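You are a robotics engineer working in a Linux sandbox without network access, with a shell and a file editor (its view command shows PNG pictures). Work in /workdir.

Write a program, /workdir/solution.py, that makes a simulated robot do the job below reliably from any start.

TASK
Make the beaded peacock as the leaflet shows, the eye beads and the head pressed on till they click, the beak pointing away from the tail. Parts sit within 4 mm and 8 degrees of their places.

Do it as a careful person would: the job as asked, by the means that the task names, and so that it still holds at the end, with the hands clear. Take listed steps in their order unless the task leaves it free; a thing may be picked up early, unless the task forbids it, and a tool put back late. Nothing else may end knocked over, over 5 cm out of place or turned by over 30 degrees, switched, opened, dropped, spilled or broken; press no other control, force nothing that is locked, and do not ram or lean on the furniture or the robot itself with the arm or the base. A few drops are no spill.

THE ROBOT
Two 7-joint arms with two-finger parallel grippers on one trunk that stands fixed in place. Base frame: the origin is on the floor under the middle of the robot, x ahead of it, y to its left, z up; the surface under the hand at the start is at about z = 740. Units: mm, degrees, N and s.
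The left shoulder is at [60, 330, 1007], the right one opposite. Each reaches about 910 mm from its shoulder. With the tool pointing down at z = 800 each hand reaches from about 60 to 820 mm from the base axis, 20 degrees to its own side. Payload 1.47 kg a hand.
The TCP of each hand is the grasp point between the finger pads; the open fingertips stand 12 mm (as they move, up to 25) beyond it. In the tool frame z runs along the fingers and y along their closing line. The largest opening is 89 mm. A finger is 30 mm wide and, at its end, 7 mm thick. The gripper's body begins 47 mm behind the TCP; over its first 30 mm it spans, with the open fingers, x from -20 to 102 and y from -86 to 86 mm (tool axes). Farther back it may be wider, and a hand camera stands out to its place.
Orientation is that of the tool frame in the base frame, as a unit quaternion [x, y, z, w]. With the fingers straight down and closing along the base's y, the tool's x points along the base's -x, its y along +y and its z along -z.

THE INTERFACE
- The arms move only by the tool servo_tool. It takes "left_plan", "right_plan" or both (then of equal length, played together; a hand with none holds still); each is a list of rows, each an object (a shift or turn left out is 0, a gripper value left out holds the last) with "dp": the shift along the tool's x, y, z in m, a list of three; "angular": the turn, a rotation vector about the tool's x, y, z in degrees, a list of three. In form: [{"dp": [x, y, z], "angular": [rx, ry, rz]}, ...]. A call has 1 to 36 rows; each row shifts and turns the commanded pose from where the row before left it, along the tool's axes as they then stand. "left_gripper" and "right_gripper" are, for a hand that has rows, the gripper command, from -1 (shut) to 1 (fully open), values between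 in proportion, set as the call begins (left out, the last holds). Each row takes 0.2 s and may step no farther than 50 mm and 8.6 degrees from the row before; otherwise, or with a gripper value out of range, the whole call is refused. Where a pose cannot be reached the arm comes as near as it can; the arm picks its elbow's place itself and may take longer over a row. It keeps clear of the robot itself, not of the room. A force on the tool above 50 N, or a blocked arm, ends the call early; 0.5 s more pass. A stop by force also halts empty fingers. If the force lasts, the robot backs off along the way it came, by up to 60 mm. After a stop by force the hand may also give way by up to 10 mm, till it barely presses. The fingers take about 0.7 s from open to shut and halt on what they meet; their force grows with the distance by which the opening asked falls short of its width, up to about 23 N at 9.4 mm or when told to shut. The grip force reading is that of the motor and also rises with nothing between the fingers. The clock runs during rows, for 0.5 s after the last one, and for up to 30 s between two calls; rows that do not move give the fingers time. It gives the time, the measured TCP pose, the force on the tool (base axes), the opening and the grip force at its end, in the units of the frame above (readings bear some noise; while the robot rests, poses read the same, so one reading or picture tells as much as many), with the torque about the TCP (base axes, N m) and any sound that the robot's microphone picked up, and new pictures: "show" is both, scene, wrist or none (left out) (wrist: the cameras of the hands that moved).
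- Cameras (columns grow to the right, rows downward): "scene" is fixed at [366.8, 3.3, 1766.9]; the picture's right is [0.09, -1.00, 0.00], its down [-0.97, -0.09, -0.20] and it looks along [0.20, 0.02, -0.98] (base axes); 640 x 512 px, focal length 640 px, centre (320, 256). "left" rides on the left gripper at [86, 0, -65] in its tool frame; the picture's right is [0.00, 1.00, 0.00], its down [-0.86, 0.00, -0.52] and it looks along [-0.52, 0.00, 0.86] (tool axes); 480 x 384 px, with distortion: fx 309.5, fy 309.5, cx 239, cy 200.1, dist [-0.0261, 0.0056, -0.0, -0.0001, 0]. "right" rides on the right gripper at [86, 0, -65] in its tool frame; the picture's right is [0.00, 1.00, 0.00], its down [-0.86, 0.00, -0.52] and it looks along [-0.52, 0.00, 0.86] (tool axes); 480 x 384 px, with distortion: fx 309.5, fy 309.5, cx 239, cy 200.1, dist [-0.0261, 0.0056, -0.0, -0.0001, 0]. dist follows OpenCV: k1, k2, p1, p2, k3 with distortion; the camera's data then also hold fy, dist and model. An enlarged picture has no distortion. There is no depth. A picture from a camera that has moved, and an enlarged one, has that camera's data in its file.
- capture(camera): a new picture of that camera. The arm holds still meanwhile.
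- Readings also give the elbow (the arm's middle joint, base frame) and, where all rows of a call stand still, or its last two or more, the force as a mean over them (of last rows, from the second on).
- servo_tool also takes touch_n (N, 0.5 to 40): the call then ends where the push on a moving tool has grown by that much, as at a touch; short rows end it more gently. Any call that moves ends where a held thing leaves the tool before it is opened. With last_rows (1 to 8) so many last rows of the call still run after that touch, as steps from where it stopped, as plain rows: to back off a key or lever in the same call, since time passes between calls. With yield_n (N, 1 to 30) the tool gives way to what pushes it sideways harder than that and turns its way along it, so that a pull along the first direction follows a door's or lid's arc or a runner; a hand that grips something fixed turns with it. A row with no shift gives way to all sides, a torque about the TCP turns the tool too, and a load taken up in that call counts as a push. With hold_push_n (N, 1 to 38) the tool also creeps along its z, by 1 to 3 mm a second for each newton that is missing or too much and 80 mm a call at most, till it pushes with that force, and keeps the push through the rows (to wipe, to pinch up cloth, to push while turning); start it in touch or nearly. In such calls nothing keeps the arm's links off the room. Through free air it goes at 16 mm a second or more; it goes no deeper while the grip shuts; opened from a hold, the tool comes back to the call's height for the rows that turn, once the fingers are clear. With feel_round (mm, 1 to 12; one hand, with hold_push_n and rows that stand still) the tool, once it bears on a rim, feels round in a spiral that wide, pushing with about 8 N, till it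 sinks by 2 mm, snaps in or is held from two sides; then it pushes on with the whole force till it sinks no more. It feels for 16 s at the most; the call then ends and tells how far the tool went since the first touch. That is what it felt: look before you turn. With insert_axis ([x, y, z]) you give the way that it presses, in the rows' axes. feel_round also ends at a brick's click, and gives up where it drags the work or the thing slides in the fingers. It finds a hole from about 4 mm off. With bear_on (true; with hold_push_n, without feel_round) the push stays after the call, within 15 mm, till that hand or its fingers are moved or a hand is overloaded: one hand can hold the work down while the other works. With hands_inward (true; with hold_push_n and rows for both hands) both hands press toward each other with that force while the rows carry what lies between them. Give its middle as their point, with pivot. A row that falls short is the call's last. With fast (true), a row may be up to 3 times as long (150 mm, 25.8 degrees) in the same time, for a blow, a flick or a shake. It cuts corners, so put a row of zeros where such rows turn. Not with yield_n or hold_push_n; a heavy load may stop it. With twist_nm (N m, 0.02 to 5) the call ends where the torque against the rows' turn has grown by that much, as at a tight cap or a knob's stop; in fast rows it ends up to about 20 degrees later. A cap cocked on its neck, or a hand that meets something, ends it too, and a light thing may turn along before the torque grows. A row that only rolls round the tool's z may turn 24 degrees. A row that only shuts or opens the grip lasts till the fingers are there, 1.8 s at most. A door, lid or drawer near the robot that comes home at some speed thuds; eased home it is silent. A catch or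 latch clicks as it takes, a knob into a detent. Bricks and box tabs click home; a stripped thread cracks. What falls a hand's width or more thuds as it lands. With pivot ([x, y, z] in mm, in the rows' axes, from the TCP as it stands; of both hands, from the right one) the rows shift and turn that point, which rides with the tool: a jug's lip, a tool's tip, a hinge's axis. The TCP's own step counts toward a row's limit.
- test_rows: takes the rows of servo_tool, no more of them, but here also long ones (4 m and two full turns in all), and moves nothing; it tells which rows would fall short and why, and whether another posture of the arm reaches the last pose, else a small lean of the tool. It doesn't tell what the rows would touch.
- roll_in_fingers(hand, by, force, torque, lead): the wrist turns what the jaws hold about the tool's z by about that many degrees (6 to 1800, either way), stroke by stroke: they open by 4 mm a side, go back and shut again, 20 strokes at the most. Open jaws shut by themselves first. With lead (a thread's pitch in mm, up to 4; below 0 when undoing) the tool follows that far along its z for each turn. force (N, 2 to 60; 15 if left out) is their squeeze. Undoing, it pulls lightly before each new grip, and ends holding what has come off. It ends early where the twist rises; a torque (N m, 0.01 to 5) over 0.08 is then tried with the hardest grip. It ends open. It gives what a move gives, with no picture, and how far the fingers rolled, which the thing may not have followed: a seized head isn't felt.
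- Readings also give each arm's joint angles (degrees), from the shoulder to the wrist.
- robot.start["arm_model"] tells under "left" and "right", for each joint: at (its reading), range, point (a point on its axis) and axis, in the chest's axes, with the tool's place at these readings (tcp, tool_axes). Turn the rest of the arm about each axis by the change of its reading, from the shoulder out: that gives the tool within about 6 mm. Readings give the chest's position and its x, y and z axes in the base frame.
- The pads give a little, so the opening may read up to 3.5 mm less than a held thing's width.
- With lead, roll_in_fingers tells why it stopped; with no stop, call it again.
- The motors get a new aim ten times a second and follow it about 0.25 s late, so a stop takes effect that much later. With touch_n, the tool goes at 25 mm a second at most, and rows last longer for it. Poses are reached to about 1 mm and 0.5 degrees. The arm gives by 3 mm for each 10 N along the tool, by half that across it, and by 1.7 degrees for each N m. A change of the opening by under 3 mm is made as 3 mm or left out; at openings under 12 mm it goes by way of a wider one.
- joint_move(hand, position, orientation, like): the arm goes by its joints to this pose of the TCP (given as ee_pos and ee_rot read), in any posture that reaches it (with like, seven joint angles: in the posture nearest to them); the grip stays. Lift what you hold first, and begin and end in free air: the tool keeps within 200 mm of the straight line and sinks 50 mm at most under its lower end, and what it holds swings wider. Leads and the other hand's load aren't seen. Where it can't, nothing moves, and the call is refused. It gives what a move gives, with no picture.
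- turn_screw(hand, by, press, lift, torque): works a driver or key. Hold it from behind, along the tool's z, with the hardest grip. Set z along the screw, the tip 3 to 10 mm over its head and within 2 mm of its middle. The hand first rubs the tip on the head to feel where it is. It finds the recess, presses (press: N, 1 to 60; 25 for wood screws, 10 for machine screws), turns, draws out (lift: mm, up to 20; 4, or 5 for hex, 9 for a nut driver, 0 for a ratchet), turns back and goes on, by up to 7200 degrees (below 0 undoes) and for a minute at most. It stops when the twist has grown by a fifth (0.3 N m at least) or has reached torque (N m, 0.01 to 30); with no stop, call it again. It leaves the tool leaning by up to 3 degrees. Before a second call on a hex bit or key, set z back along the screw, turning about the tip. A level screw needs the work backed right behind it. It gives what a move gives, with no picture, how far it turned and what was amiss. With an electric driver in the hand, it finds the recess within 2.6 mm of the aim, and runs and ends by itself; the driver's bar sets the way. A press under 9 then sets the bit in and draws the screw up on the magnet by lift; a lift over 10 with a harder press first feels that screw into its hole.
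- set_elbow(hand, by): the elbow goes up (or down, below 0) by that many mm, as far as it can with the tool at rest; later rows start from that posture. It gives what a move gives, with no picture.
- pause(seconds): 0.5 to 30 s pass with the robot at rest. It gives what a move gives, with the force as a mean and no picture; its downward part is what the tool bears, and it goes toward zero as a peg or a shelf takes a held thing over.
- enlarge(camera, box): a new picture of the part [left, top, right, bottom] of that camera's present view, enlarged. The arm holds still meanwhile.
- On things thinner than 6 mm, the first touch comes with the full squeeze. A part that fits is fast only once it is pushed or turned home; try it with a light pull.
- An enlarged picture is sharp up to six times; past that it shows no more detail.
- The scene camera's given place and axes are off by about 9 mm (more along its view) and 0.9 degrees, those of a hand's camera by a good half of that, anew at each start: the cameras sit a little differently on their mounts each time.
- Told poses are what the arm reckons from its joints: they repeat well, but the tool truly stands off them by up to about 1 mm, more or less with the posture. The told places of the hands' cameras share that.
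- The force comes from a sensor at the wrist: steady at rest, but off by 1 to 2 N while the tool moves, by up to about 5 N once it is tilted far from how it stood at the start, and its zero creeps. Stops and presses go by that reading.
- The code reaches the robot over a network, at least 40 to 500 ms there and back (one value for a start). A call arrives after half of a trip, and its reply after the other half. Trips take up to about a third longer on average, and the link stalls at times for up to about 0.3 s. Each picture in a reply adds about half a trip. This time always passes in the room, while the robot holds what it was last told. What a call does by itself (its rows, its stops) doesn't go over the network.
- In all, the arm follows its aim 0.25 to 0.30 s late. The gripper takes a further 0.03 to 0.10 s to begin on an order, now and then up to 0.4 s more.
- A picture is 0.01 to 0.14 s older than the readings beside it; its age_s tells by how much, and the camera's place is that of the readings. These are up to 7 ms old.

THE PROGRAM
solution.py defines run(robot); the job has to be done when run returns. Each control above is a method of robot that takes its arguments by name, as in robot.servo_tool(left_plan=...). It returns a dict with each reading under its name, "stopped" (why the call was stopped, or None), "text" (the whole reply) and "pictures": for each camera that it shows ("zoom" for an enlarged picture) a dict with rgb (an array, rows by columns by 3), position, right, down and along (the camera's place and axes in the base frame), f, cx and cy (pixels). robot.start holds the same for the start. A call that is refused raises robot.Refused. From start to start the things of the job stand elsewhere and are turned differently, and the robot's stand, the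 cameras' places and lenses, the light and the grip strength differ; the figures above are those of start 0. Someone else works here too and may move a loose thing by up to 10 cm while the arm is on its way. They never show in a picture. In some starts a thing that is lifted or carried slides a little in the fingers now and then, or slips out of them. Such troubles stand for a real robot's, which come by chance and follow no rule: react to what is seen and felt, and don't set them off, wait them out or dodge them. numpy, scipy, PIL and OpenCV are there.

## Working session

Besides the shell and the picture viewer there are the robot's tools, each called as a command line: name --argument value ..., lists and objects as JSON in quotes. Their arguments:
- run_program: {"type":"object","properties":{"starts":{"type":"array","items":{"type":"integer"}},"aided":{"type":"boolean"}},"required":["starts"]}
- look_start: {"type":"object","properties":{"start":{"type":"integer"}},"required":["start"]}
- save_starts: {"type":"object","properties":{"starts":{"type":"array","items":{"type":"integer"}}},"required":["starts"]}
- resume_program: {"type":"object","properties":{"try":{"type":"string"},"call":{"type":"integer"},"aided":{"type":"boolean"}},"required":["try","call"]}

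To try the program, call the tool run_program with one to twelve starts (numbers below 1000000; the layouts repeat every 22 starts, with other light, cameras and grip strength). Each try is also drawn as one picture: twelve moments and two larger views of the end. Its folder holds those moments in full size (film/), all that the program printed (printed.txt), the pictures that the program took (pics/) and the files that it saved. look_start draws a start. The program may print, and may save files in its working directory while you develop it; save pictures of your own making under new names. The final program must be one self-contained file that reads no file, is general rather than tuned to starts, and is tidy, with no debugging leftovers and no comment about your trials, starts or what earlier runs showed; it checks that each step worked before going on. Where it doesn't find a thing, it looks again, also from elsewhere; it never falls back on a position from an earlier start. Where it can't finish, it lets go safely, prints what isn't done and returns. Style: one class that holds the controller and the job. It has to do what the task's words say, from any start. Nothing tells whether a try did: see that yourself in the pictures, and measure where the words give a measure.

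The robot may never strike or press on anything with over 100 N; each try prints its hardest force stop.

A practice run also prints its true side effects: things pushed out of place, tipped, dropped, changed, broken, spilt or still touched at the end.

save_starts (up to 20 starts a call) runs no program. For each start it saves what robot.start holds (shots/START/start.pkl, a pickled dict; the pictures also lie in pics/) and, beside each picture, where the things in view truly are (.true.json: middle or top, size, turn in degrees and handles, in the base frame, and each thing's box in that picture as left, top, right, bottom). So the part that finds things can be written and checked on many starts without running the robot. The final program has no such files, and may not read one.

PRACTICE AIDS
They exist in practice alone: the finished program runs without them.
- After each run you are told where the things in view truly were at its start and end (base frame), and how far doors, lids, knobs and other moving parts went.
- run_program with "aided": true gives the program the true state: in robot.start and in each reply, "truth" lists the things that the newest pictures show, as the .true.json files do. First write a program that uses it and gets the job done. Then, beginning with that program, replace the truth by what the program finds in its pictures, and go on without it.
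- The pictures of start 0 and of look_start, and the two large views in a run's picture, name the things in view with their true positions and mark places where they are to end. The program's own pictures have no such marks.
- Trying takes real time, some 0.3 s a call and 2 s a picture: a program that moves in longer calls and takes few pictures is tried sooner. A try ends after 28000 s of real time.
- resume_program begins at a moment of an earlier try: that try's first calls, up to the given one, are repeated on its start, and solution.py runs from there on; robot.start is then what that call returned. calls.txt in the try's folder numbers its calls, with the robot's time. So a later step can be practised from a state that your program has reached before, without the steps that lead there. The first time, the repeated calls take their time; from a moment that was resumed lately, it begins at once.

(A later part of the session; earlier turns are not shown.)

run_program --starts '[4]' --aided true

```text
start 4: the program ran to its end; ended at 120 s after 97 calls; force stops 1, the hardest at 57 N; side effects: plinth is still touched; polishing cloth is still touched; picture: runs/009_start4/film.png
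truly, at the start (base frame, mm): peacock plinth middle [593.0, -47.0, 785.0], turned -90.0 degrees; quill middle [682.0, 265.0, 799.0], turned 90.0 degrees; large navy silk bead middle [590.0, 264.0, 766.0], turned 90.0 degrees; quill middle [682.0, 223.0, 799.0], turned 90.0 degrees; large teal silk bead middle [533.0, 140.0, 757.0], turned -40.0 degrees; quill middle [682.0, 181.0, 799.0], turned 90.0 degrees; large navy silk bead middle [750.0, 254.0, 757.0], turned -38.0 degrees; quill middle [682.0, 139.0, 799.0], turned 90.0 degrees; large teal silk bead middle [711.0, 59.0, 757.0], turned -35.0 degrees; quill middle [682.0, 97.0, 799.0], turned 90.0 degrees; large navy silk bead middle [765.0, 127.0, 757.0], turned -65.0 degrees; lapis body bead middle [529.0, -376.0, 761.0], turned -147.0 degrees; eye bead middle [740.0, -261.0, 753.0], turned -128.0 degrees; eye bead middle [702.0, -358.0, 762.0], turned 9.0 degrees; eye bead middle [749.0, -353.0, 753.0], turned -84.0 degrees; eye bead middle [581.0, -299.0, 762.0], turned 59.0 degrees
truly, at the end (base frame, mm): peacock plinth middle [592.0, -45.0, 785.0], turned -91.0 degrees; quill middle [687.0, 274.0, 799.0], turned 88.0 degrees; large navy silk bead middle [602.0, 287.0, 765.0], turned 79.0 degrees; quill middle [682.0, 233.0, 799.0], turned 87.0 degrees; large teal silk bead middle [585.0, -169.0, 750.0], turned -141.0 degrees; quill middle [611.0, -120.0, 772.0], turned -148.0 degrees; large navy silk bead middle [750.0, 254.0, 757.0], turned -38.0 degrees; quill middle [679.0, 147.0, 799.0], turned 87.0 degrees; large teal silk bead middle [711.0, 59.0, 757.0], turned -35.0 degrees; quill middle [677.0, 105.0, 799.0], turned 86.0 degrees; large navy silk bead middle [765.0, 127.0, 757.0],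 turned -65.0 degrees; lapis body bead middle [529.0, -376.0, 761.0], turned -147.0 degrees; eye bead middle [740.0, -261.0, 753.0], turned -128.0 degrees; eye bead middle [702.0, -358.0, 762.0], turned 9.0 degrees; eye bead middle [749.0, -353.0, 753.0], turned -84.0 degrees; eye bead middle [582.0, -380.0, 762.0], turned 32.0 degrees
7] ang [-13.9 -10.3  22.2] stopped (right hand): the force on the tool passed its limit at 57 N (the readings are from after the stop); the commanded pose is now the measured one [-23.3, 37.0, 30.0, 134.1, 152.4, 56.6, 95.6] [265.8, -390.2, 1213.8] t 104.8
move right [ 590.8 -191.3  741. ] err [-3.5 56.9 46.1] ang [-14.3 -11.7  22.2] None [-21.1, 36.6, 32.1, 135.6, 157.5, 58.6, 92.2] t 105.8
push right [ 583.1 -123.9  790. ] F [2.1, 0.1, 0.2] T [-0.01, 0.08, 0.16] open 0.0 20.5 stopped in row 8 (right hand): {'stops so far': '1, the hardest at 57 N'} t 108.5
     went [-7.7 67.4 49. ] 81.6
push right [ 583.4 -123.9  789.8] F [2.3, -1.7, 0.1] T [-0.07, 0.09, 0.28] open 0.0 20.4  {'stops so far': '1, the hardest at 57 N'} t 110.0
     went [-14.9  -4.   10.1] -0.1
push right [ 583.3 -123.8  789.9] F [3.5, -2.6, 0.0] T [-0.11, 0.05, 0.34] open 0.0 20.6  {'stops so far': '1, the hardest at 57 N'} t 110.9
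     went [-15.1  -4.8   9.8] -0.9
push right [ 582.5 -123.4  790.8] F [3.5, -3.1, -1.0] T [-0.13, -0.02, 0.33] open 0.0 20.3  {'stops so far': '1, the hardest at 57 N'} t 111.9
     went [-16.   -5.3  10.2] -1.2
push right [ 582.5 -123.2  790.8] F [2.2, -5.4, 1.6] T [-0.21, 0.18, 0.48] open 0.0 20.2  {'stops so far': '1, the hardest at 57 N'} t 112.9
     went [-16.1  -5.9   9.7] -2.1
push right [ 582.5 -123.2  790.8] F [2.1, -5.3, 1.0] T [-0.2, 0.1, 0.42] open 0.0 20.1  {'stops so far': '1, the hardest at 57 N'} t 113.9
     went [-16.2  -6.8   9.2] -3.1
push right [ 582.2 -122.9  790.9] F [3.1, -6.2, -0.6] T [-0.21, 0.01, 0.47] open 0.0 20.4  {'stops so far': '1, the hardest at 57 N'} t 114.9
     went [-16.6  -7.4   8.9] -3.8
push right [ 582.2 -122.9  790.9] F [2.9, -7.5, -0.8] T [-0.2, 0.0, 0.49] open 0.0 20.2  {'stops so far': '1, the hardest at 57 N'} t 115.8
     went [-16.6  -8.3   8.4] -4.8
push right [ 581.4 -122.3  791.1] F [3.1, -8.2, 0.0] T [-0.23, 0.07, 0.54] open 0.0 20.6  {'stops so far': '1, the hardest at 57 N'} t 117.0
     went [-17.5  -8.5   8.1] -5.2
push right [ 581.1 -121.6  791.2] F [3.3, -8.6, 0.2] T [-0.25, 0.1, 0.56] open 0.0 20.1  {'stops so far': '1, the hardest at 57 N'} t 118.0
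     went [-17.9  -8.7   7.7] -5.6
push right [ 580.5 -121.2  791.2] F [2.3, -9.1, 0.6] T [-0.25, 0.06, 0.58] open 0.0 20.3  {'stops so far': '1, the hardest at 57 N'} t 119.0
     went [-18.6  -9.2   7.3] -6.3
truth peacock plinth [592.0, -45.0, 785.0] -91.0 0
truth eye bead [740.0, -261.0, 753.0] -128.0 90
truth quill [611.0, -120.0, 772.0] -148.0 90
```

```bash
cd /workdir; ls; ls runs dev; cat runs/009_start4/printed.txt | head -120
```

```text
__pycache__
dev
pics
runs
shots
show_truth.py
solution.py
start0
v
dev:
ba.py
ba2.py
ba_all.pkl
ba_toldcam.pkl
ba_toldtcp.pkl
base.py
eyefit.pkl
kin0.py
m1.py
m2.py
m3.py
meas.py
sheet.py

runs:
003_start6
004_start4
005_start4
006_start4
007_start4
008_start4
009_start4
jm right [ 420 -400 1000] err [ 0.5 -0.3 -0.2] ang [-0.2  0.3 -0.2] None [12.4, -47.8, -35.5, 158.4, 6.0, 35.8, -53.4] [-116.9, -400.1, 1235.1] t 5.0
True
grip left [ 482.7  626.2 1034.7] F [-0.1, 0.1, -0.1] T [-0.01, 0.0, -0.01] open 19.5 0.1   t 7.2
jm left [641.7 182.4 943.7] err [ 0.1 -0.5 -0.1] ang [-0.1 -0.1  0.2] None [-42.8, 17.5, 55.0, 123.1, -64.6, 12.7, 55.6] [175.2, 378.2, 1276.8] t 9.9
move left [641.7 182.4 863.7] err [ 0.5 -0.3 -0. ] ang [-0.3 -0.3  0.1] None [-30.2, 27.2, 41.0, 118.9, -96.6, 11.6, 83.7] t 11.1
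move left [671.7 182.4 833.7] err [ 0.   0.3 -0.1] ang [-0.3 -0.1  0.1] None [-27.1, 35.8, 38.7, 111.8, -101.0, 13.9, 84.4] t 13.3
grip left [671.6 182.6 833.5] F [-0.1, -0.1, 0.4] T [0.01, 0.04, 0.0] open 3.8 25.3   t 16.0
in hand [-14.75263892   0.          32.69740925] [ 0.62255802  0.         -0.78257365]
push left [670.7 182.  874.2] F [0.0, 0.0, -0.2] T [-0.01, 0.01, 0.0] open 3.8 25.7   t 17.6
     went [-1.  -0.4 40.5] 40.5
move left [671.6 182.6 943.5] err [-1.2  0.9 -0.9] ang [-0.2 -0.   0.2] None [-37.9, 22.7, 51.1, 117.0, -64.8, 15.4, 53.5] t 18.8
z [ 0.16855449  0.11251656 -0.97924941]
move left [ 616.  -148.4  924.2] err [ 2.4 16.3  1.7] ang [-2.  -1.6  3.1] None [33.1, 68.0, 48.9, 26.1, -56.2, 91.3, -22.8] t 21.8
move left [ 616.  -134.5  879.8] err [ 2.7 15.1  1.3] ang [-2.2 -1.6  2.9] None [21.1, 64.6, 54.2, 48.0, -59.5, 82.5, -15.0] t 23.0
move left [ 616.  -134.5  879.8] err [ 2.9 15.4  0.6] ang [-2.  -1.6  3.1] None [21.2, 64.7, 54.1, 47.9, -59.5, 82.6, -15.0] t 24.0
push left [ 618.2 -118.3  880.5] F [0.5, -0.5, 0.3] T [0.03, 0.1, 0.02] open 3.8 25.7 stopped in row 4 (left hand):   t 25.6
     went [ 2.2 16.2  0.7] 10.8
push left [ 617.6 -118.3  880.3] F [0.3, -0.5, 0.4] T [0.03, 0.09, 0.01] open 3.8 25.4 stopped in row 4 (left hand):   t 27.2
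     went [1.6 8.7 8.2] 0.1
tip radius 39.414243047680245
grip left [ 618.6 -119.1  879.9] F [0.2, 0.2, -0.4] T [-0.03, 0.02, -0.01] open 19.8 0.0   t 28.9
push left [ 610.5 -122.4  923.6] F [0.2, -0.4, -0.3] T [0.05, 0.04, 0.01] open 19.8 0.1   t 30.3
     went [-5.5  4.5 51.6] 51.0
push left [ 609.  -121.1  974.2] F [0.2, 0.0, -0.2] T [0.0, 0.04, 0.0] open 19.8 0.1   t 31.6
     went [ 0.6 10.9 58.2] 58.2
truth quill [682.0, 98.0, 799.0] 90.0 2
move left [521.7 143.8 918.3] err [-13.4   4.1  -4.4] ang [-2.1 -1.3  2.7] None [-87.6, 18.8, 102.7, 142.2, -118.8, 11.9, 106.0] t 35.2
move left [521.7 143.8 808.3] err [-10.6  -0.4  -3.7] ang [-2.2 -1.3  3. ] None [-55.0, 37.9, 70.9, 142.2, -142.7, 32.0, 118.0] t 36.6
move left [521.7 143.8 768.3] err [-9.  -1.3 -0.2] ang [-1.9 -1.6  3.1] None [-50.0, 44.9, 64.8, 141.2, -148.6, 37.8, 118.6] t 38.0
move left [521.7 143.8 768.3] err [-9.1 -1.5 -0.3] ang [-1.9 -1.7  3. ] None [-50.0, 44.9, 64.7, 141.3, -148.7, 37.9, 118.7] t 39.0
grip left [513.6 144.5 768.3] F [-1.0, 4.9, 9.3] T [0.2, -0.12, 0.09] open 18.9 28.1   t 41.0
move left [521.7 143.8 938.3] err [-13.1   4.6  -2.7] ang [-2.  -1.3  3.1] None [-101.2, 16.3, 115.5, 142.6, -109.4, 8.2, 98.8] t 42.7
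truth quill [610.0, -134.0, 772.0] -151.0 90
move left [ 604.7 -195.9  862.7] err [ 6.5  7.8 10.6] ang [-1.8 -1.3  3.3] None [-124.7, -63.7, 152.8, 41.3, 19.0, 66.9, -34.9] t 46.2
move left [ 604.7 -182.   848.3] err [ 6.2  7.  10.3] ang [-1.9 -1.2  3.3] None [-121.0, -60.9, 148.0, 51.1, 23.8, 61.8, -38.4] t 47.3
u2 [-0.11819396 -0.91137299 -0.39424544]
move left [ 581.2 -208.9  742.5] err [19.7 19.8 66.9] ang [-33.3  34.8  -2.3] None [-114.3, -87.9, 126.9, 21.1, 2.8, 75.4, -12.6] t 49.4
push left [ 605.4 -165.9  803.2] F [1.0, -0.6, -0.1] T [0.07, 0.11, 0.13] open 18.9 27.9   t 52.3
     went [24.2 43.  60.7] 66.0
push left [ 609.1 -147.8  798.8] F [0.9, -0.7, 0.0] T [0.08, 0.09, 0.13] open 18.9 28.5 stopped in row 8 (left hand):   t 54.5
     went [24.9 38.3 46.5] 56.2
grip left [ 609.1 -149.3  798.2] F [1.1, -0.4, 0.0] T [0.03, 0.13, 0.11] open 29.4 0.0   t 56.3
push left [ 580.3 -166.5  827.2] F [1.5, -0.1, 0.5] T [-0.01, 0.2, 0.12] open 29.4 0.2   t 57.6
     went [-10.5 -31.6  52.7] 19.5
push left [ 606.8 -141.5  859.8] F [1.0, -0.5, 0.1] T [0.04, 0.12, 0.12] open 29.4 0.2   t 59.0
     went [52.  19.6 91.6] 91.6
truth large teal silk bead [585.0, -169.0, 750.0] -141.0 91
truth quill [613.0, -121.0, 772.0] -147.0 90
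move left [ 450.  350. 1000.] err [ 102.9   50.6 -231.9] ang [-33.9  34.7  -2.2] None [-165.0, -51.9, 130.4, 99.2, 68.3, 92.2, -72.0] t 63.6
move right [536.3 -19.5 875.7] err [ 1.8 -1.3 -1.8] ang [-0.   0.3 -0.6] None [38.2, 12.8, -5.5, 130.9, -4.2, 6.6, 7.9] t 66.3
move right [536.3 -19.5 815.7] err [ 0.9 -1.  -1.1] ang [ 0.2  0.2 -0.4] None [38.0, 21.4, -5.4, 131.7, -4.1, -2.8, 8.1] t 67.5
move right [536.3 -19.5 815.7] err [ 1.  -1.7 -1.7] ang [ 0.2  0.3 -0.4] None [37.8, 21.4, -5.3, 131.7, -4.1, -2.8, 8.1] t 68.5
move right [536.5 -19.9 814.8] err [ 0.7 -1.3 -1.8] ang [ 0.2  0.3 -0.4] None [37.9, 21.6, -5.3, 131.7, -4.1, -3.0, 8.1] t 69.8
move right [535.3 -18.8 816.5] err [ 0.7 -1.5 -1.9] ang [-0.3  0.3 -0.4] None [39.1, 21.3, -6.3, 131.6, -4.2, -2.3, 8.4] t 71.3
move right [536.5 -19.  815.8] err [ 0.4 -1.7 -1.3] ang [-0.4  0.4 -0.3] None [38.9, 21.4, -6.2, 131.4, -4.2, -2.2, 8.4] t 72.6
move right [536.3 -19.5 815.7] err [ 0.6 -1.2 -1.1] ang [-0.3  0.3 -0.3] None [38.9, 21.4, -6.3, 131.5, -4.2, -2.2, 8.4] t 74.0
move right [537.1 -18.8 814.7] err [ 0.8 -1.2 -1.5] ang [-0.4  0.4 -0.3] None [38.8, 21.7, -6.1, 131.2, -4.2, -2.3, 8.3] t 75.4
move right [537.  -20.4 816.1] err [ 0.5 -0.7 -1.4] ang [-0.3  0.3 -0.3] None [38.6, 21.4, -6.0, 131.4, -4.2, -2.2, 8.2] t 76.7
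move right [535.6 -18.7 815.8] err [ 1.4 -1.8 -1.3] ang [-0.3  0.3 -0.4] None [39.1, 21.4, -6.4, 131.4, -4.2, -2.2, 8.4] t 78.0
move right [536.3 -19.5 815.7] err [ 1.2 -1.4 -2.4] ang [-0.4  0.4 -0.4] None [38.8, 21.6, -6.2, 131.3, -4.2, -2.2, 8.3] t 79.3
move right [535.9 -19.6 814.7] err [ 0.7 -1.2 -1.2] ang [-0.4  0.4 -0.4] None [39.0, 21.5, -6.3, 131.5, -4.2, -2.4, 8.4] t 80.7
move right [536.3 -19.5 815.7] err [ 1.1 -1.2 -1.3] ang [-0.3  0.3 -0.3] None [38.7, 21.4, -6.1, 131.4, -4.2, -2.2, 8.3] t 82.0
move right [536.3 -19.5 815.7] err [ 1.2 -1.5 -1.4] ang [-0.3  0.3 -0.3] None [38.7, 21.4, -6.1, 131.4, -4.2, -2.2, 8.3] t 83.3
move right [536.3 -19.5 815.7] err [ 1.2 -1.5 -1.4] ang [-0.3  0.3 -0.3] None [38.7, 21.4, -6.1, 131.4, -4.2, -2.2, 8.3] t 84.7
move right [536.3 -19.5 815.7] err [ 1.2 -1.4 -1.4] ang [-0.3  0.3 -0.3] None [38.7, 21.4, -6.1, 131.4, -4.2, -2.2, 8.3] t 86.1
move right [536.3 -19.5 815.7] err [ 1.2 -1.4 -1.4] ang [-0.3  0.3 -0.3] None [38.7, 21.4, -6.1, 131.4, -4.2, -2.2, 8.3] t 87.4
move right [536.3 -19.5 815.7] err [ 1.2 -1.5 -1.4] ang [-0.3  0.3 -0.3] None [38.7, 21.4, -6.1, 131.4, -4.2, -2.2, 8.3] t 88.8
move right [536.3 -19.5 915.7] err [ 0.9 -1.7 -1.4] ang [-0.4  0.4 -0.3] None [38.5, 7.8, -5.6, 129.4, -4.4, 13.4, 7.5] t 90.5
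jm right [ 578.6 -297.1  897.6] err [ 0.4  1.4 -0.4] ang [ 0.2 -0.1  0.1] None [28.1, 10.2, -22.8, 119.6, -4.3, 44.0, 48.5] [157.2, -300.9, 1287.0] t 93.0
move right [ 578.6 -297.1  812.6] err [ 0.8 -0.   0.7] ang [-0.2  0.1  0.1] None [29.3, 20.0, -24.1, 123.4, 1.3, 31.3, 45.5] t 95.0
move right [ 578.6 -297.1  777.6] err [ 0.3 -0.  -0.2] ang [-0.   0.   0.1] None [27.7, 24.6, -22.2, 124.0, 3.6, 26.3, 44.4] t 96.4
grip right [ 578.9 -297.2  777.7] F [-0.2, 0.4, 0.8] T [-0.03, -0.03, 0.0] open 26.2 28.0   t 98.1
move right [ 578.6 -297.1  947.6] err [ 0.7 -0.6  0.9] ang [-0.   0.   0.1] stopped in row 4 (right hand): the held thing left the tool; the commanded pose is now the measured one [31.4, 6.3, -26.1, 115.4, -5.6, 52.0, 48.4] t 100.3
truth quill [613.0, -121.0, 772.0] -147.0 90
z [ 0.92443847  0.22212363 -0.30995905] [-0.03100748  0.85392839  0.51946592]
jm right [ 587.7 -221.1  724.9] err [ 9.9 56.1 54.7] ang [-13.9 -10.3  22.2] stopped (right hand): the force on the tool passed its limit at 57 N (the readings are from after the stop); the commanded pose is now the measured one [-23.3, 37.0, 30.0, 134.1, 152.4, 56.6, 95.6] [265.8, -390.2, 1213.8] t 104.8
move right [ 590.8 -191.3  741. ] err [-3.5 56.9 46.1] ang [-14.3 -11.7  22.2] None [-21.1, 36.6, 32.1, 135.6, 157.5, 58.6, 92.2] t 105.8
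push right [ 583.1 -123.9  790. ] F [2.1, 0.1, 0.2] T [-0.01, 0.08, 0.16] open 0.0 20.5 stopped in row 8 (right hand): {'stops so far': '1, the hardest at 57 N'} t 108.5
     went [-7.7 67.4 49. ] 81.6
push right [ 583.4 -123.9  789.8] F [2.3, -1.7, 0.1] T [-0.07, 0.09, 0.28] open 0.0 20.4  {'stops so far': '1, the hardest at 57 N'} t 110.0
     went [-14.9  -4.   10.1] -0.1
push right [ 583.3 -123.8  789.9] F [3.5, -2.6, 0.0] T [-0.11, 0.05, 0.34] open 0.0 20.6  {'stops so far': '1, the hardest at 57 N'} t 110.9
     went [-15.1  -4.8   9.8] -0.9
push right [ 582.5 -123.4  790.8] F [3.5, -3.1, -1.0] T [-0.13, -0.02, 0.33] open 0.0 20.3  {'stops so far': '1, the hardest at 57 N'} t 111.9
     went [-16.   -5.3  10.2] -1.2
push right [ 582.5 -123.2  790.8] F [2.2, -5.4, 1.6] T [-0.21, 0.18, 0.48] open 0.0 20.2  {'stops so far': '1, the hardest at 57 N'} t 112.9
     went [-16.1  -5.9   9.7] -2.1
push right [ 582.5 -123.2  790.8] F [2.1, -5.3, 1.0] T [-0.2, 0.1, 0.42] open 0.0 20.1  {'stops so far': '1, the hardest at 57 N'} t 113.9
     went [-16.2  -6.8   9.2] -3.1
push right [ 582.2 -122.9  790.9] F [3.1, -6.2, -0.6] T [-0.21, 0.01, 0.47] open 0.0 20.4  {'stops so far': '1, the hardest at 57 N'} t 114.9
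     went [-16.6  -7.4   8.9] -3.8
push right [ 582.2 -122.9  790.9] F [2.9, -7.5, -0.8] T [-0.2, 0.0, 0.49] open 0.0 20.2  {'stops so far': '1, the hardest at 57 N'} t 115.8
     went [-16.6  -8.3   8.4] -4.8
push right [ 581.4 -122.3  791.1] F [3.1, -8.2, 0.0] T [-0.23, 0.07, 0.54] open 0.0 20.6  {'stops so far': '1, the hardest at 57 N'} t 117.0
     went [-17.5  -8.5   8.1] -5.2
push right [ 581.1 -121.6  791.2] F [3.3, -8.6, 0.2] T [-0.25, 0.1, 0.56] open 0.0 20.1  {'stops so far': '1, the hardest at 57 N'} t 118.0
     went [-17.9  -8.7   7.7] -5.6
push right [ 580.5 -121.2  791.2] F [2.3, -9.1, 0.6] T [-0.25, 0.06, 0.58] open 0.0 20.3  {'stops so far': '1, the hardest at 57 N'} t 119.0
     went [-18.6  -9.2   7.3] -6.3
truth peacock plinth [592.0, -45.0, 785.0] -91.0 0
truth eye bead [740.0, -261.0, 753.0] -128.0 90
truth quill [611.0, -120.0, 772.0] -148.0 90
```

```bash
cd /workdir; cat solution.py
```

```text
import numpy as np, cv2, pickle, os, time
from scipy.spatial.transform import Rotation as Rot
def U(v):
    v=np.asarray(v,float); return v/np.linalg.norm(v)
def frame(z,x):
    z=U(z); x=np.asarray(x,float); x=U(x-z*(x@z)); return np.column_stack([x,np.cross(z,x),z])
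DOWN=frame([0,0,-1],[-1,0,0])
class B:
    def __init__(s,robot):
        s.r=robot; s.s=robot.start; s.n=0
        s.cmd={h:s.pose(h) for h in('left','right')}
    def pose(s,h):
        return np.array(s.s[h+'_ee_pos'],float),Rot.from_quat(s.s[h+'_ee_rot']).as_matrix()
    def rows(s,p0,R0,p1,R1,step=45,turn=8.):
        rv=Rot.from_matrix(R0.T@R1).as_rotvec()
        n=max(1,int(np.ceil(max(np.linalg.norm(p1-p0)/step,np.degrees(np.linalg.norm(rv))/turn))))
        out=[];R=R0
        for i in range(n):
            out.append({'dp':(R.T@(p1-p0)/n/1000).tolist(),'angular':np.degrees(rv/n).tolist()})
            R=R@Rot.from_rotvec(rv/n).as_matrix()
        return out
    def move(s,h,p,R=None,grip=None,step=45,**kw):
        p0,R0=s.cmd[h]; p=np.asarray(p,float)
        if R is None: R=R0
        s.cmd[h]=(p,R)
        rows=s.rows(p0,R0,p,R,step)
        if grip is not None: kw[h+'_gripper']=grip
        for i in range(0,len(rows),36):
            s.s=s.r.servo_tool(**{h+'_plan':rows[i:i+36]},**kw)
        p1,R1=s.pose(h)
        print('move',h,p.round(1),'err',(p1-p).round(1),'ang',np.degrees(Rot.from_matrix(R1@R.T).as_rotvec()).round(1),s.s['stopped'],s.s[h+'_joint angles'],'t',s.s['t'])
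        return s.s
    def keep(s,r,name):
        d={**s.s,**r}
        pickle.dump(d,open(name+'.pkl','wb'))
        for c,p in r.get('pictures',{}).items():
            cv2.imwrite(name+'_'+c+'.png',p['rgb'][...,::-1])
        return r
    def zoom(s,cam,box,name):
        return s.keep(s.r.enlarge(camera=cam,box=[int(b) for b in box]),name)
    def cap(s,cam,name):
        return s.keep(s.r.capture(camera=cam),name)
def project(pic,P):
    d=np.asarray(P,float)-pic['position']
    x,y,z=d@pic['right'],d@pic['down'],d@pic['along']
    return np.stack([pic['cx']+pic['f']*x/z,pic['cy']+pic['f']*y/z],-1)
CAM_P=np.array([86.,0,-65]); _a=np.array([-0.5174,0,0.8557])
CAM_R=np.column_stack([[0,1,0],np.cross(_a,[0,1,0]),_a])
def sph(az,tilt):
    az,tilt=np.radians([az,tilt]); return np.array([np.sin(tilt)*np.cos(az),np.sin(tilt)*np.sin(az),-np.cos(tilt)])
def look_pose(target,z,x,dist,up=0.):
    R=frame(z,x); C=R@CAM_R
    cam=np.asarray(target,float)-dist*U(C[:,2]-up*C[:,1])
    return cam-R@CAM_P,R
def _jm(s,h,p,R,like=None):
    try:
        kw={'like':like} if like is not None else {}
        s.s=s.r.joint_move(hand=h,position=np.asarray(p,float).tolist(),orientation=Rot.from_matrix(R).as_quat().tolist(),**kw)
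    except s.r.Refused as e:
        print('refused',h,np.round(p),e); return False
    p1,R1=s.pose(h); s.cmd[h]=(np.array(p,float),R)
    print('jm',h,np.round(p,1),'err',(p1-p).round(1),'ang',np.degrees(Rot.from_matrix(R1@R.T).as_rotvec()).round(1),s.s['stopped'],s.s[h+'_joint angles'],s.s[h+'_elbow'],'t',s.s['t'])
    return True
B.jm=_jm
def _zoom_at(s,h,P,half,name):
    p,R=s.pose(h); C=R@CAM_R
    pic=dict(position=p+R@CAM_P,right=C[:,0],down=C[:,1],along=C[:,2],f=309.5,cx=239,cy=200.1)
    u,v=project(pic,P); w=half*309.5/np.linalg.norm(P-pic['position']); hh=w*0.8
    if not(0<u<480 and 0<v<384): return
    return s.zoom(h,[max(0,u-w),max(0,v-hh),min(480,u+w),min(384,v+hh)],name)
B.zoom_at=_zoom_at
def _rep(s,h,tag=''):
    r=s.s;p,R=s.pose(h)
    extra={k:v for k,v in r.items() if not k.startswith(('left','right','chest')) and k not in('text','truth','pictures','t','stopped','arm_model')}
    print(tag,h,p,'F',r[h+'_wrist_force'],'T',r[h+'_ft_torque'],'open',r[h+'_opening'],r[h+'_gripper_force'],(r['stopped'] or '')[:30],{k[:25]:v for k,v in extra.items() if 'stopped' not in k} or '','t',r['t'])
B.rep=_rep
def _grip(s,h,w,n=4):
    s.s=s.r.servo_tool(**{h+'_plan':[{}]*n,h+'_gripper':float(np.clip(w/44.5-1,-1,1))}); s.rep(h,'grip')
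B.grip=_grip
def _push(s,h,d,n,**kw):
    p,R=s.cmd[h]; d=np.asarray(d,float)
    s.s=s.r.servo_tool(**{h+'_plan':[{'dp':(R.T@d/n/1000).tolist()}]*n},**kw); s.rep(h,'push')
    s.cmd[h]=(p+d,R) if not s.s['stopped'] and not 'hold_push_n' in kw else (p+U(d+1e-9)*((s.pose(h)[0]-p)@U(d+1e-9)),R)
    if 'hold_push_n' in kw: s.cmd[h]=s.pose(h)
    print('     went',(s.pose(h)[0]-p).round(1),round(float((s.pose(h)[0]-p)@U(d+1e-9)),1))
B.push=_push
def _truth(s,name,near):
    r=s.r.capture(camera='scene')
    L=[t for t in r['truth'] if name in t['name']]
    if L:
        t=min(L,key=lambda t:np.linalg.norm(np.array(t['centre'])-near)); print('truth',t['name'],t['centre'],t['yaw'],t['tilt']); return t
B.truth=_truth
def tip_z(w): return 24.5-12.5*(w/89.)**2
def run(robot):
    b=B(robot)
    Z=np.array([0,0,1.])
    L='left'; print(b.jm('right',[420,-400,1000],frame(sph(30,40),Z),like=[0,0,0,130,0,10,0]))
    R0=frame(sph(-10,40),Z)
    b.grip(L,20)
    W=np.array([560,60,900.])
    q=np.array([681.2,180.5,799.]); a=Rot.from_rotvec(np.radians([-0.75,-1.56,0])).apply(Z)
    g=q+a*24; tcp=g-R0[:,2]*14
    b.jm(L,tcp+[-30,0,110],R0); b.move(L,tcp+[-30,0,30],R0); b.move(L,tcp,R0,step=15)
    b.grip(L,0)
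    p,R=b.pose(L); qin=R.T@(q-p); qin[1]=0; ain=R.T@a; ain[1]=0; ain=U(ain); print('in hand',qin,ain)
    b.push(L,[0,0,40],4)
    b.move(L,p+[0,0,110],R0)
    C=np.array([592.4+26,-47,777.])
    u=np.array([0,-np.sin(np.radians(44)),np.cos(np.radians(44))])
    # far quill
    def tool(u,ain,zhint):
        e=U(zhint-u*(zhint@u)); B1=np.column_stack([u,e,np.cross(u,e)])
        e0=U(Z-ain*ain[2]); B0=np.column_stack([ain,e0,np.cross(ain,e0)]); return B1@B0.T
    R1=tool(u,ain,np.array([0.3,-1,-0.5])); print('z',R1[:,2])
    def at(r): return C+u*(r+50)-R1@qin
    b.move(L,at(70)+[0,0,30],R1); b.move(L,at(50),R1); b.move(L,at(50),R1)
    b.push(L,-u*20,10,touch_n=5)
    b.push(L,-u*20,10,touch_n=5)
    print('tip radius',(b.pose(L)[0]+b.pose(L)[1]@qin-C)@u-50)
    b.grip(L,20); b.push(L,-R1[:,2]*45,3); b.push(L,Z*50,2)
    b.truth('quill',C)
    # silk bead
    s=np.array([532.3,139.9,757.]); R0=frame(sph(-20,45),Z); tcp=s-R0[:,2]*16
    b.move(L,tcp+[0,0,150],R0,grip=-0.2); b.move(L,tcp+[0,0,40],R0); b.move(L,tcp,R0,step=15); b.move(L,tcp,R0)
    b.grip(L,0)
    p,R=b.pose(L); sin=R.T@(s-p); sin[1]=0; ain=R.T@Z
    b.move(L,tcp+[0,0,170],R0)
    t=b.truth('quill',C); qc=np.array(t['centre']); 
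    R1=tool(u,ain,np.array([0.3,-1,-0.5]))
    b.move(L,qc+u*(50+17+30)-R1@sin,R1);b.move(L,qc+u*(50+17+10)-R1@sin,R1)

    tip=qc+U(qc-(C+u*32))*50; u2=U(qc-(C+u*32)); R1=tool(u2,ain,np.array([0.3,-1,-0.5])); print('u2',u2)
    b.move(L,tip+u2*(17+5)-R1@sin,R1)
    b.push(L,-u2*25,10,touch_n=4); b.push(L,-u2*35,10,touch_n=4)
    b.grip(L,30); b.push(L,-R1[:,2]*45,3); b.push(L,Z*50,2); b.cap(L,'t1')
    b.truth('teal',C);b.truth('quill',C)
    b.move(L,[450,350,1000],frame(sph(-20,30),Z))
    # small moves
    H='right'; rng=np.random.default_rng(0)
    p,R=look_pose([570,0,765],sph(30,30),Z,150); b.move(H,p+[0,0,60],R); b.move(H,p,R)
    for i in range(16):
        b.move(H,p+(rng.uniform(-1,1,3) if i%4 else 0)*(1 if i<10 else 0),R); b.s['cmd']=b.cmd[H]; b.zoom(H,[180,150,300,246],f'j{i:02d}')
    b.move(H,p+[0,0,100],R)
    # eye bead
    e=np.array([580.8,-298.9,761.5]); a=np.array([np.cos(np.radians(140.2)),np.sin(np.radians(140.2)),-0.045]); a=U(a)
    R0=frame(sph(-39.8,10),-a); tcp=e-R0[:,2]*(tip_z(27)-7)
    b.jm(H,tcp+[0,0,120],R0); b.move(H,tcp+[0,0,35],R0,grip=-0.1); b.move(H,tcp,R0,step=12); b.grip(H,0)
    p,R=b.pose(H); ein=R.T@(e-p); ein[1]=0; ain=R.T@a; ain[1]=0; ain=U(ain)
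    b.move(H,tcp+[0,0,170],R0); b.zoom(H,[140,200,340,360],'e1')
    t=b.truth('quill',C); qc=np.array(t['centre']);u2=U(qc-(C+u*32));tip=qc+u2*50
    R1=tool(u2,ain,np.array([1,0.3,-0.3])); print('z',R1[:,2],R1[:,0])
    b.jm(H,tip+u2*(20.5+40)-R1@ein,R1); b.move(H,tip+u2*(20.5+6)-R1@ein,R1); b.zoom(H,[140,160,340,320],'e2')
    b.push(H,-u2*25,12,touch_n=4); b.zoom(H,[140,160,340,320],'e3')
    for i in range(10):
        b.push(H,-u2*1.0,1)
        if np.linalg.norm(b.s['right_wrist_force'])>36: break
    b.zoom(H,[140,160,340,320],'e4'); b.truth('plinth',C); b.truth('eye',C); b.truth('quill',C)
```

```bash
cd /workdir; cat dev/sheet.py; ls runs/005_start4 | head -150 | tr '\n' ' '; python3 dev/sheet.py v/a.png 3 1.0 shots/0/pics/*scene.png shots/7/pics/*scene.png shots/13/pics/*scene.png shots/3/pics/*scene.png shots/10/pics/*scene.png shots/19/pics/*scene.png
```

```text
import sys,cv2,numpy as np
def sheet(files,out,cols=3,scale=1.0,label=True):
    ims=[]
    for f in files:
        im=cv2.imread(f) if isinstance(f,str) else f
        if scale!=1: im=cv2.resize(im,None,fx=scale,fy=scale,interpolation=cv2.INTER_AREA if scale<1 else cv2.INTER_CUBIC)
        if label and isinstance(f,str): cv2.putText(im,f.split('/')[-1][:-4],(3,14),0,0.45,(0,255,255),1)
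        ims.append(im)
    H=max(i.shape[0] for i in ims);W=max(i.shape[1] for i in ims)
    ims=[cv2.copyMakeBorder(i,0,H-i.shape[0],0,W-i.shape[1],cv2.BORDER_CONSTANT) for i in ims]
    while len(ims)%cols: ims.append(ims[0]*0)
    cv2.imwrite(out,np.vstack([np.hstack(ims[i:i+cols]) for i in range(0,len(ims),cols)]))
if __name__=='__main__':
    sheet(sys.argv[4:],sys.argv[1],int(sys.argv[2]),float(sys.argv[3]))
calls.txt e0w.pkl e0w_right.png e0z0.pkl e0z0_zoom.png e0z1.pkl e0z1_zoom.png e0z2.pkl e0z2_zoom.png e1w.pkl e1w_right.png e1z0.pkl e1z0_zoom.png e1z1.pkl e1z1_zoom.png e1z2.pkl e1z2_zoom.png e2w.pkl e2w_right.png e2z0.pkl e2z0_zoom.png e2z1.pkl e2z1_zoom.png e2z2.pkl e2z2_zoom.png e3w.pkl e3w_right.png e3z0.pkl e3z0_zoom.png e3z1.pkl e3z1_zoom.png e3z2.pkl e3z2_zoom.png e4w.pkl e4w_right.png e4z0.pkl e4z0_zoom.png e4z1.pkl e4z1_zoom.png e4z2.pkl e4z2_zoom.png e5w.pkl e5w_right.png e5z0.pkl e5z0_zoom.png e5z1.pkl e5z1_zoom.png e5z2.pkl e5z2_zoom.png e6w.pkl e6w_right.png e6z0.pkl e6z0_zoom.png e6z1.pkl e6z1_zoom.png e6z2.pkl e6z2_zoom.png e7w.pkl e7w_right.png e7z0.pkl e7z0_zoom.png e7z1.pkl e7z1_zoom.png e7z2.pkl e7z2_zoom.png e8w.pkl e8w_right.png e8z0.pkl e8z0_zoom.png e8z1.pkl e8z1_zoom.png e8z2.pkl e8z2_zoom.png f0w.pkl f0w_right.png f0z0.pkl f0z0_zoom.png f0z1.pkl f0z1_zoom.png f0z2.pkl f0z2_zoom.png f1w.pkl f1w_right.png f1z0.pkl f1z0_zoom.png f1z1.pkl f1z1_zoom.png f1z2.pkl f1z2_zoom.png f2w.pkl f2w_right.png f2z0.pkl f2z0_zoom.png f2z1.pkl f2z1_zoom.png f2z2.pkl f2z2_zoom.png f3w.pkl f3w_right.png f3z0.pkl f3z0_zoom.png f3z1.pkl f3z1_zoom.png f3z2.pkl f3z2_zoom.png film film.png g-0.3.pkl g-0.3_right.png g-0.55.pkl g-0.55_right.png g-0.75.pkl g-0.75_right.png g-1.pkl g-1_right.png g0.5.pkl g0.5_right.png g0.pkl g0_right.png g1.pkl g1_right.png pics printed.txt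 q0w.pkl q0w_left.png q0z0.pkl q0z0_zoom.png q0z1.pkl q0z1_zoom.png q0z2.pkl q0z2_zoom.png q1w.pkl q1w_left.png q1z0.pkl q1z0_zoom.png q1z1.pkl q1z1_zoom.png solution.py 
```

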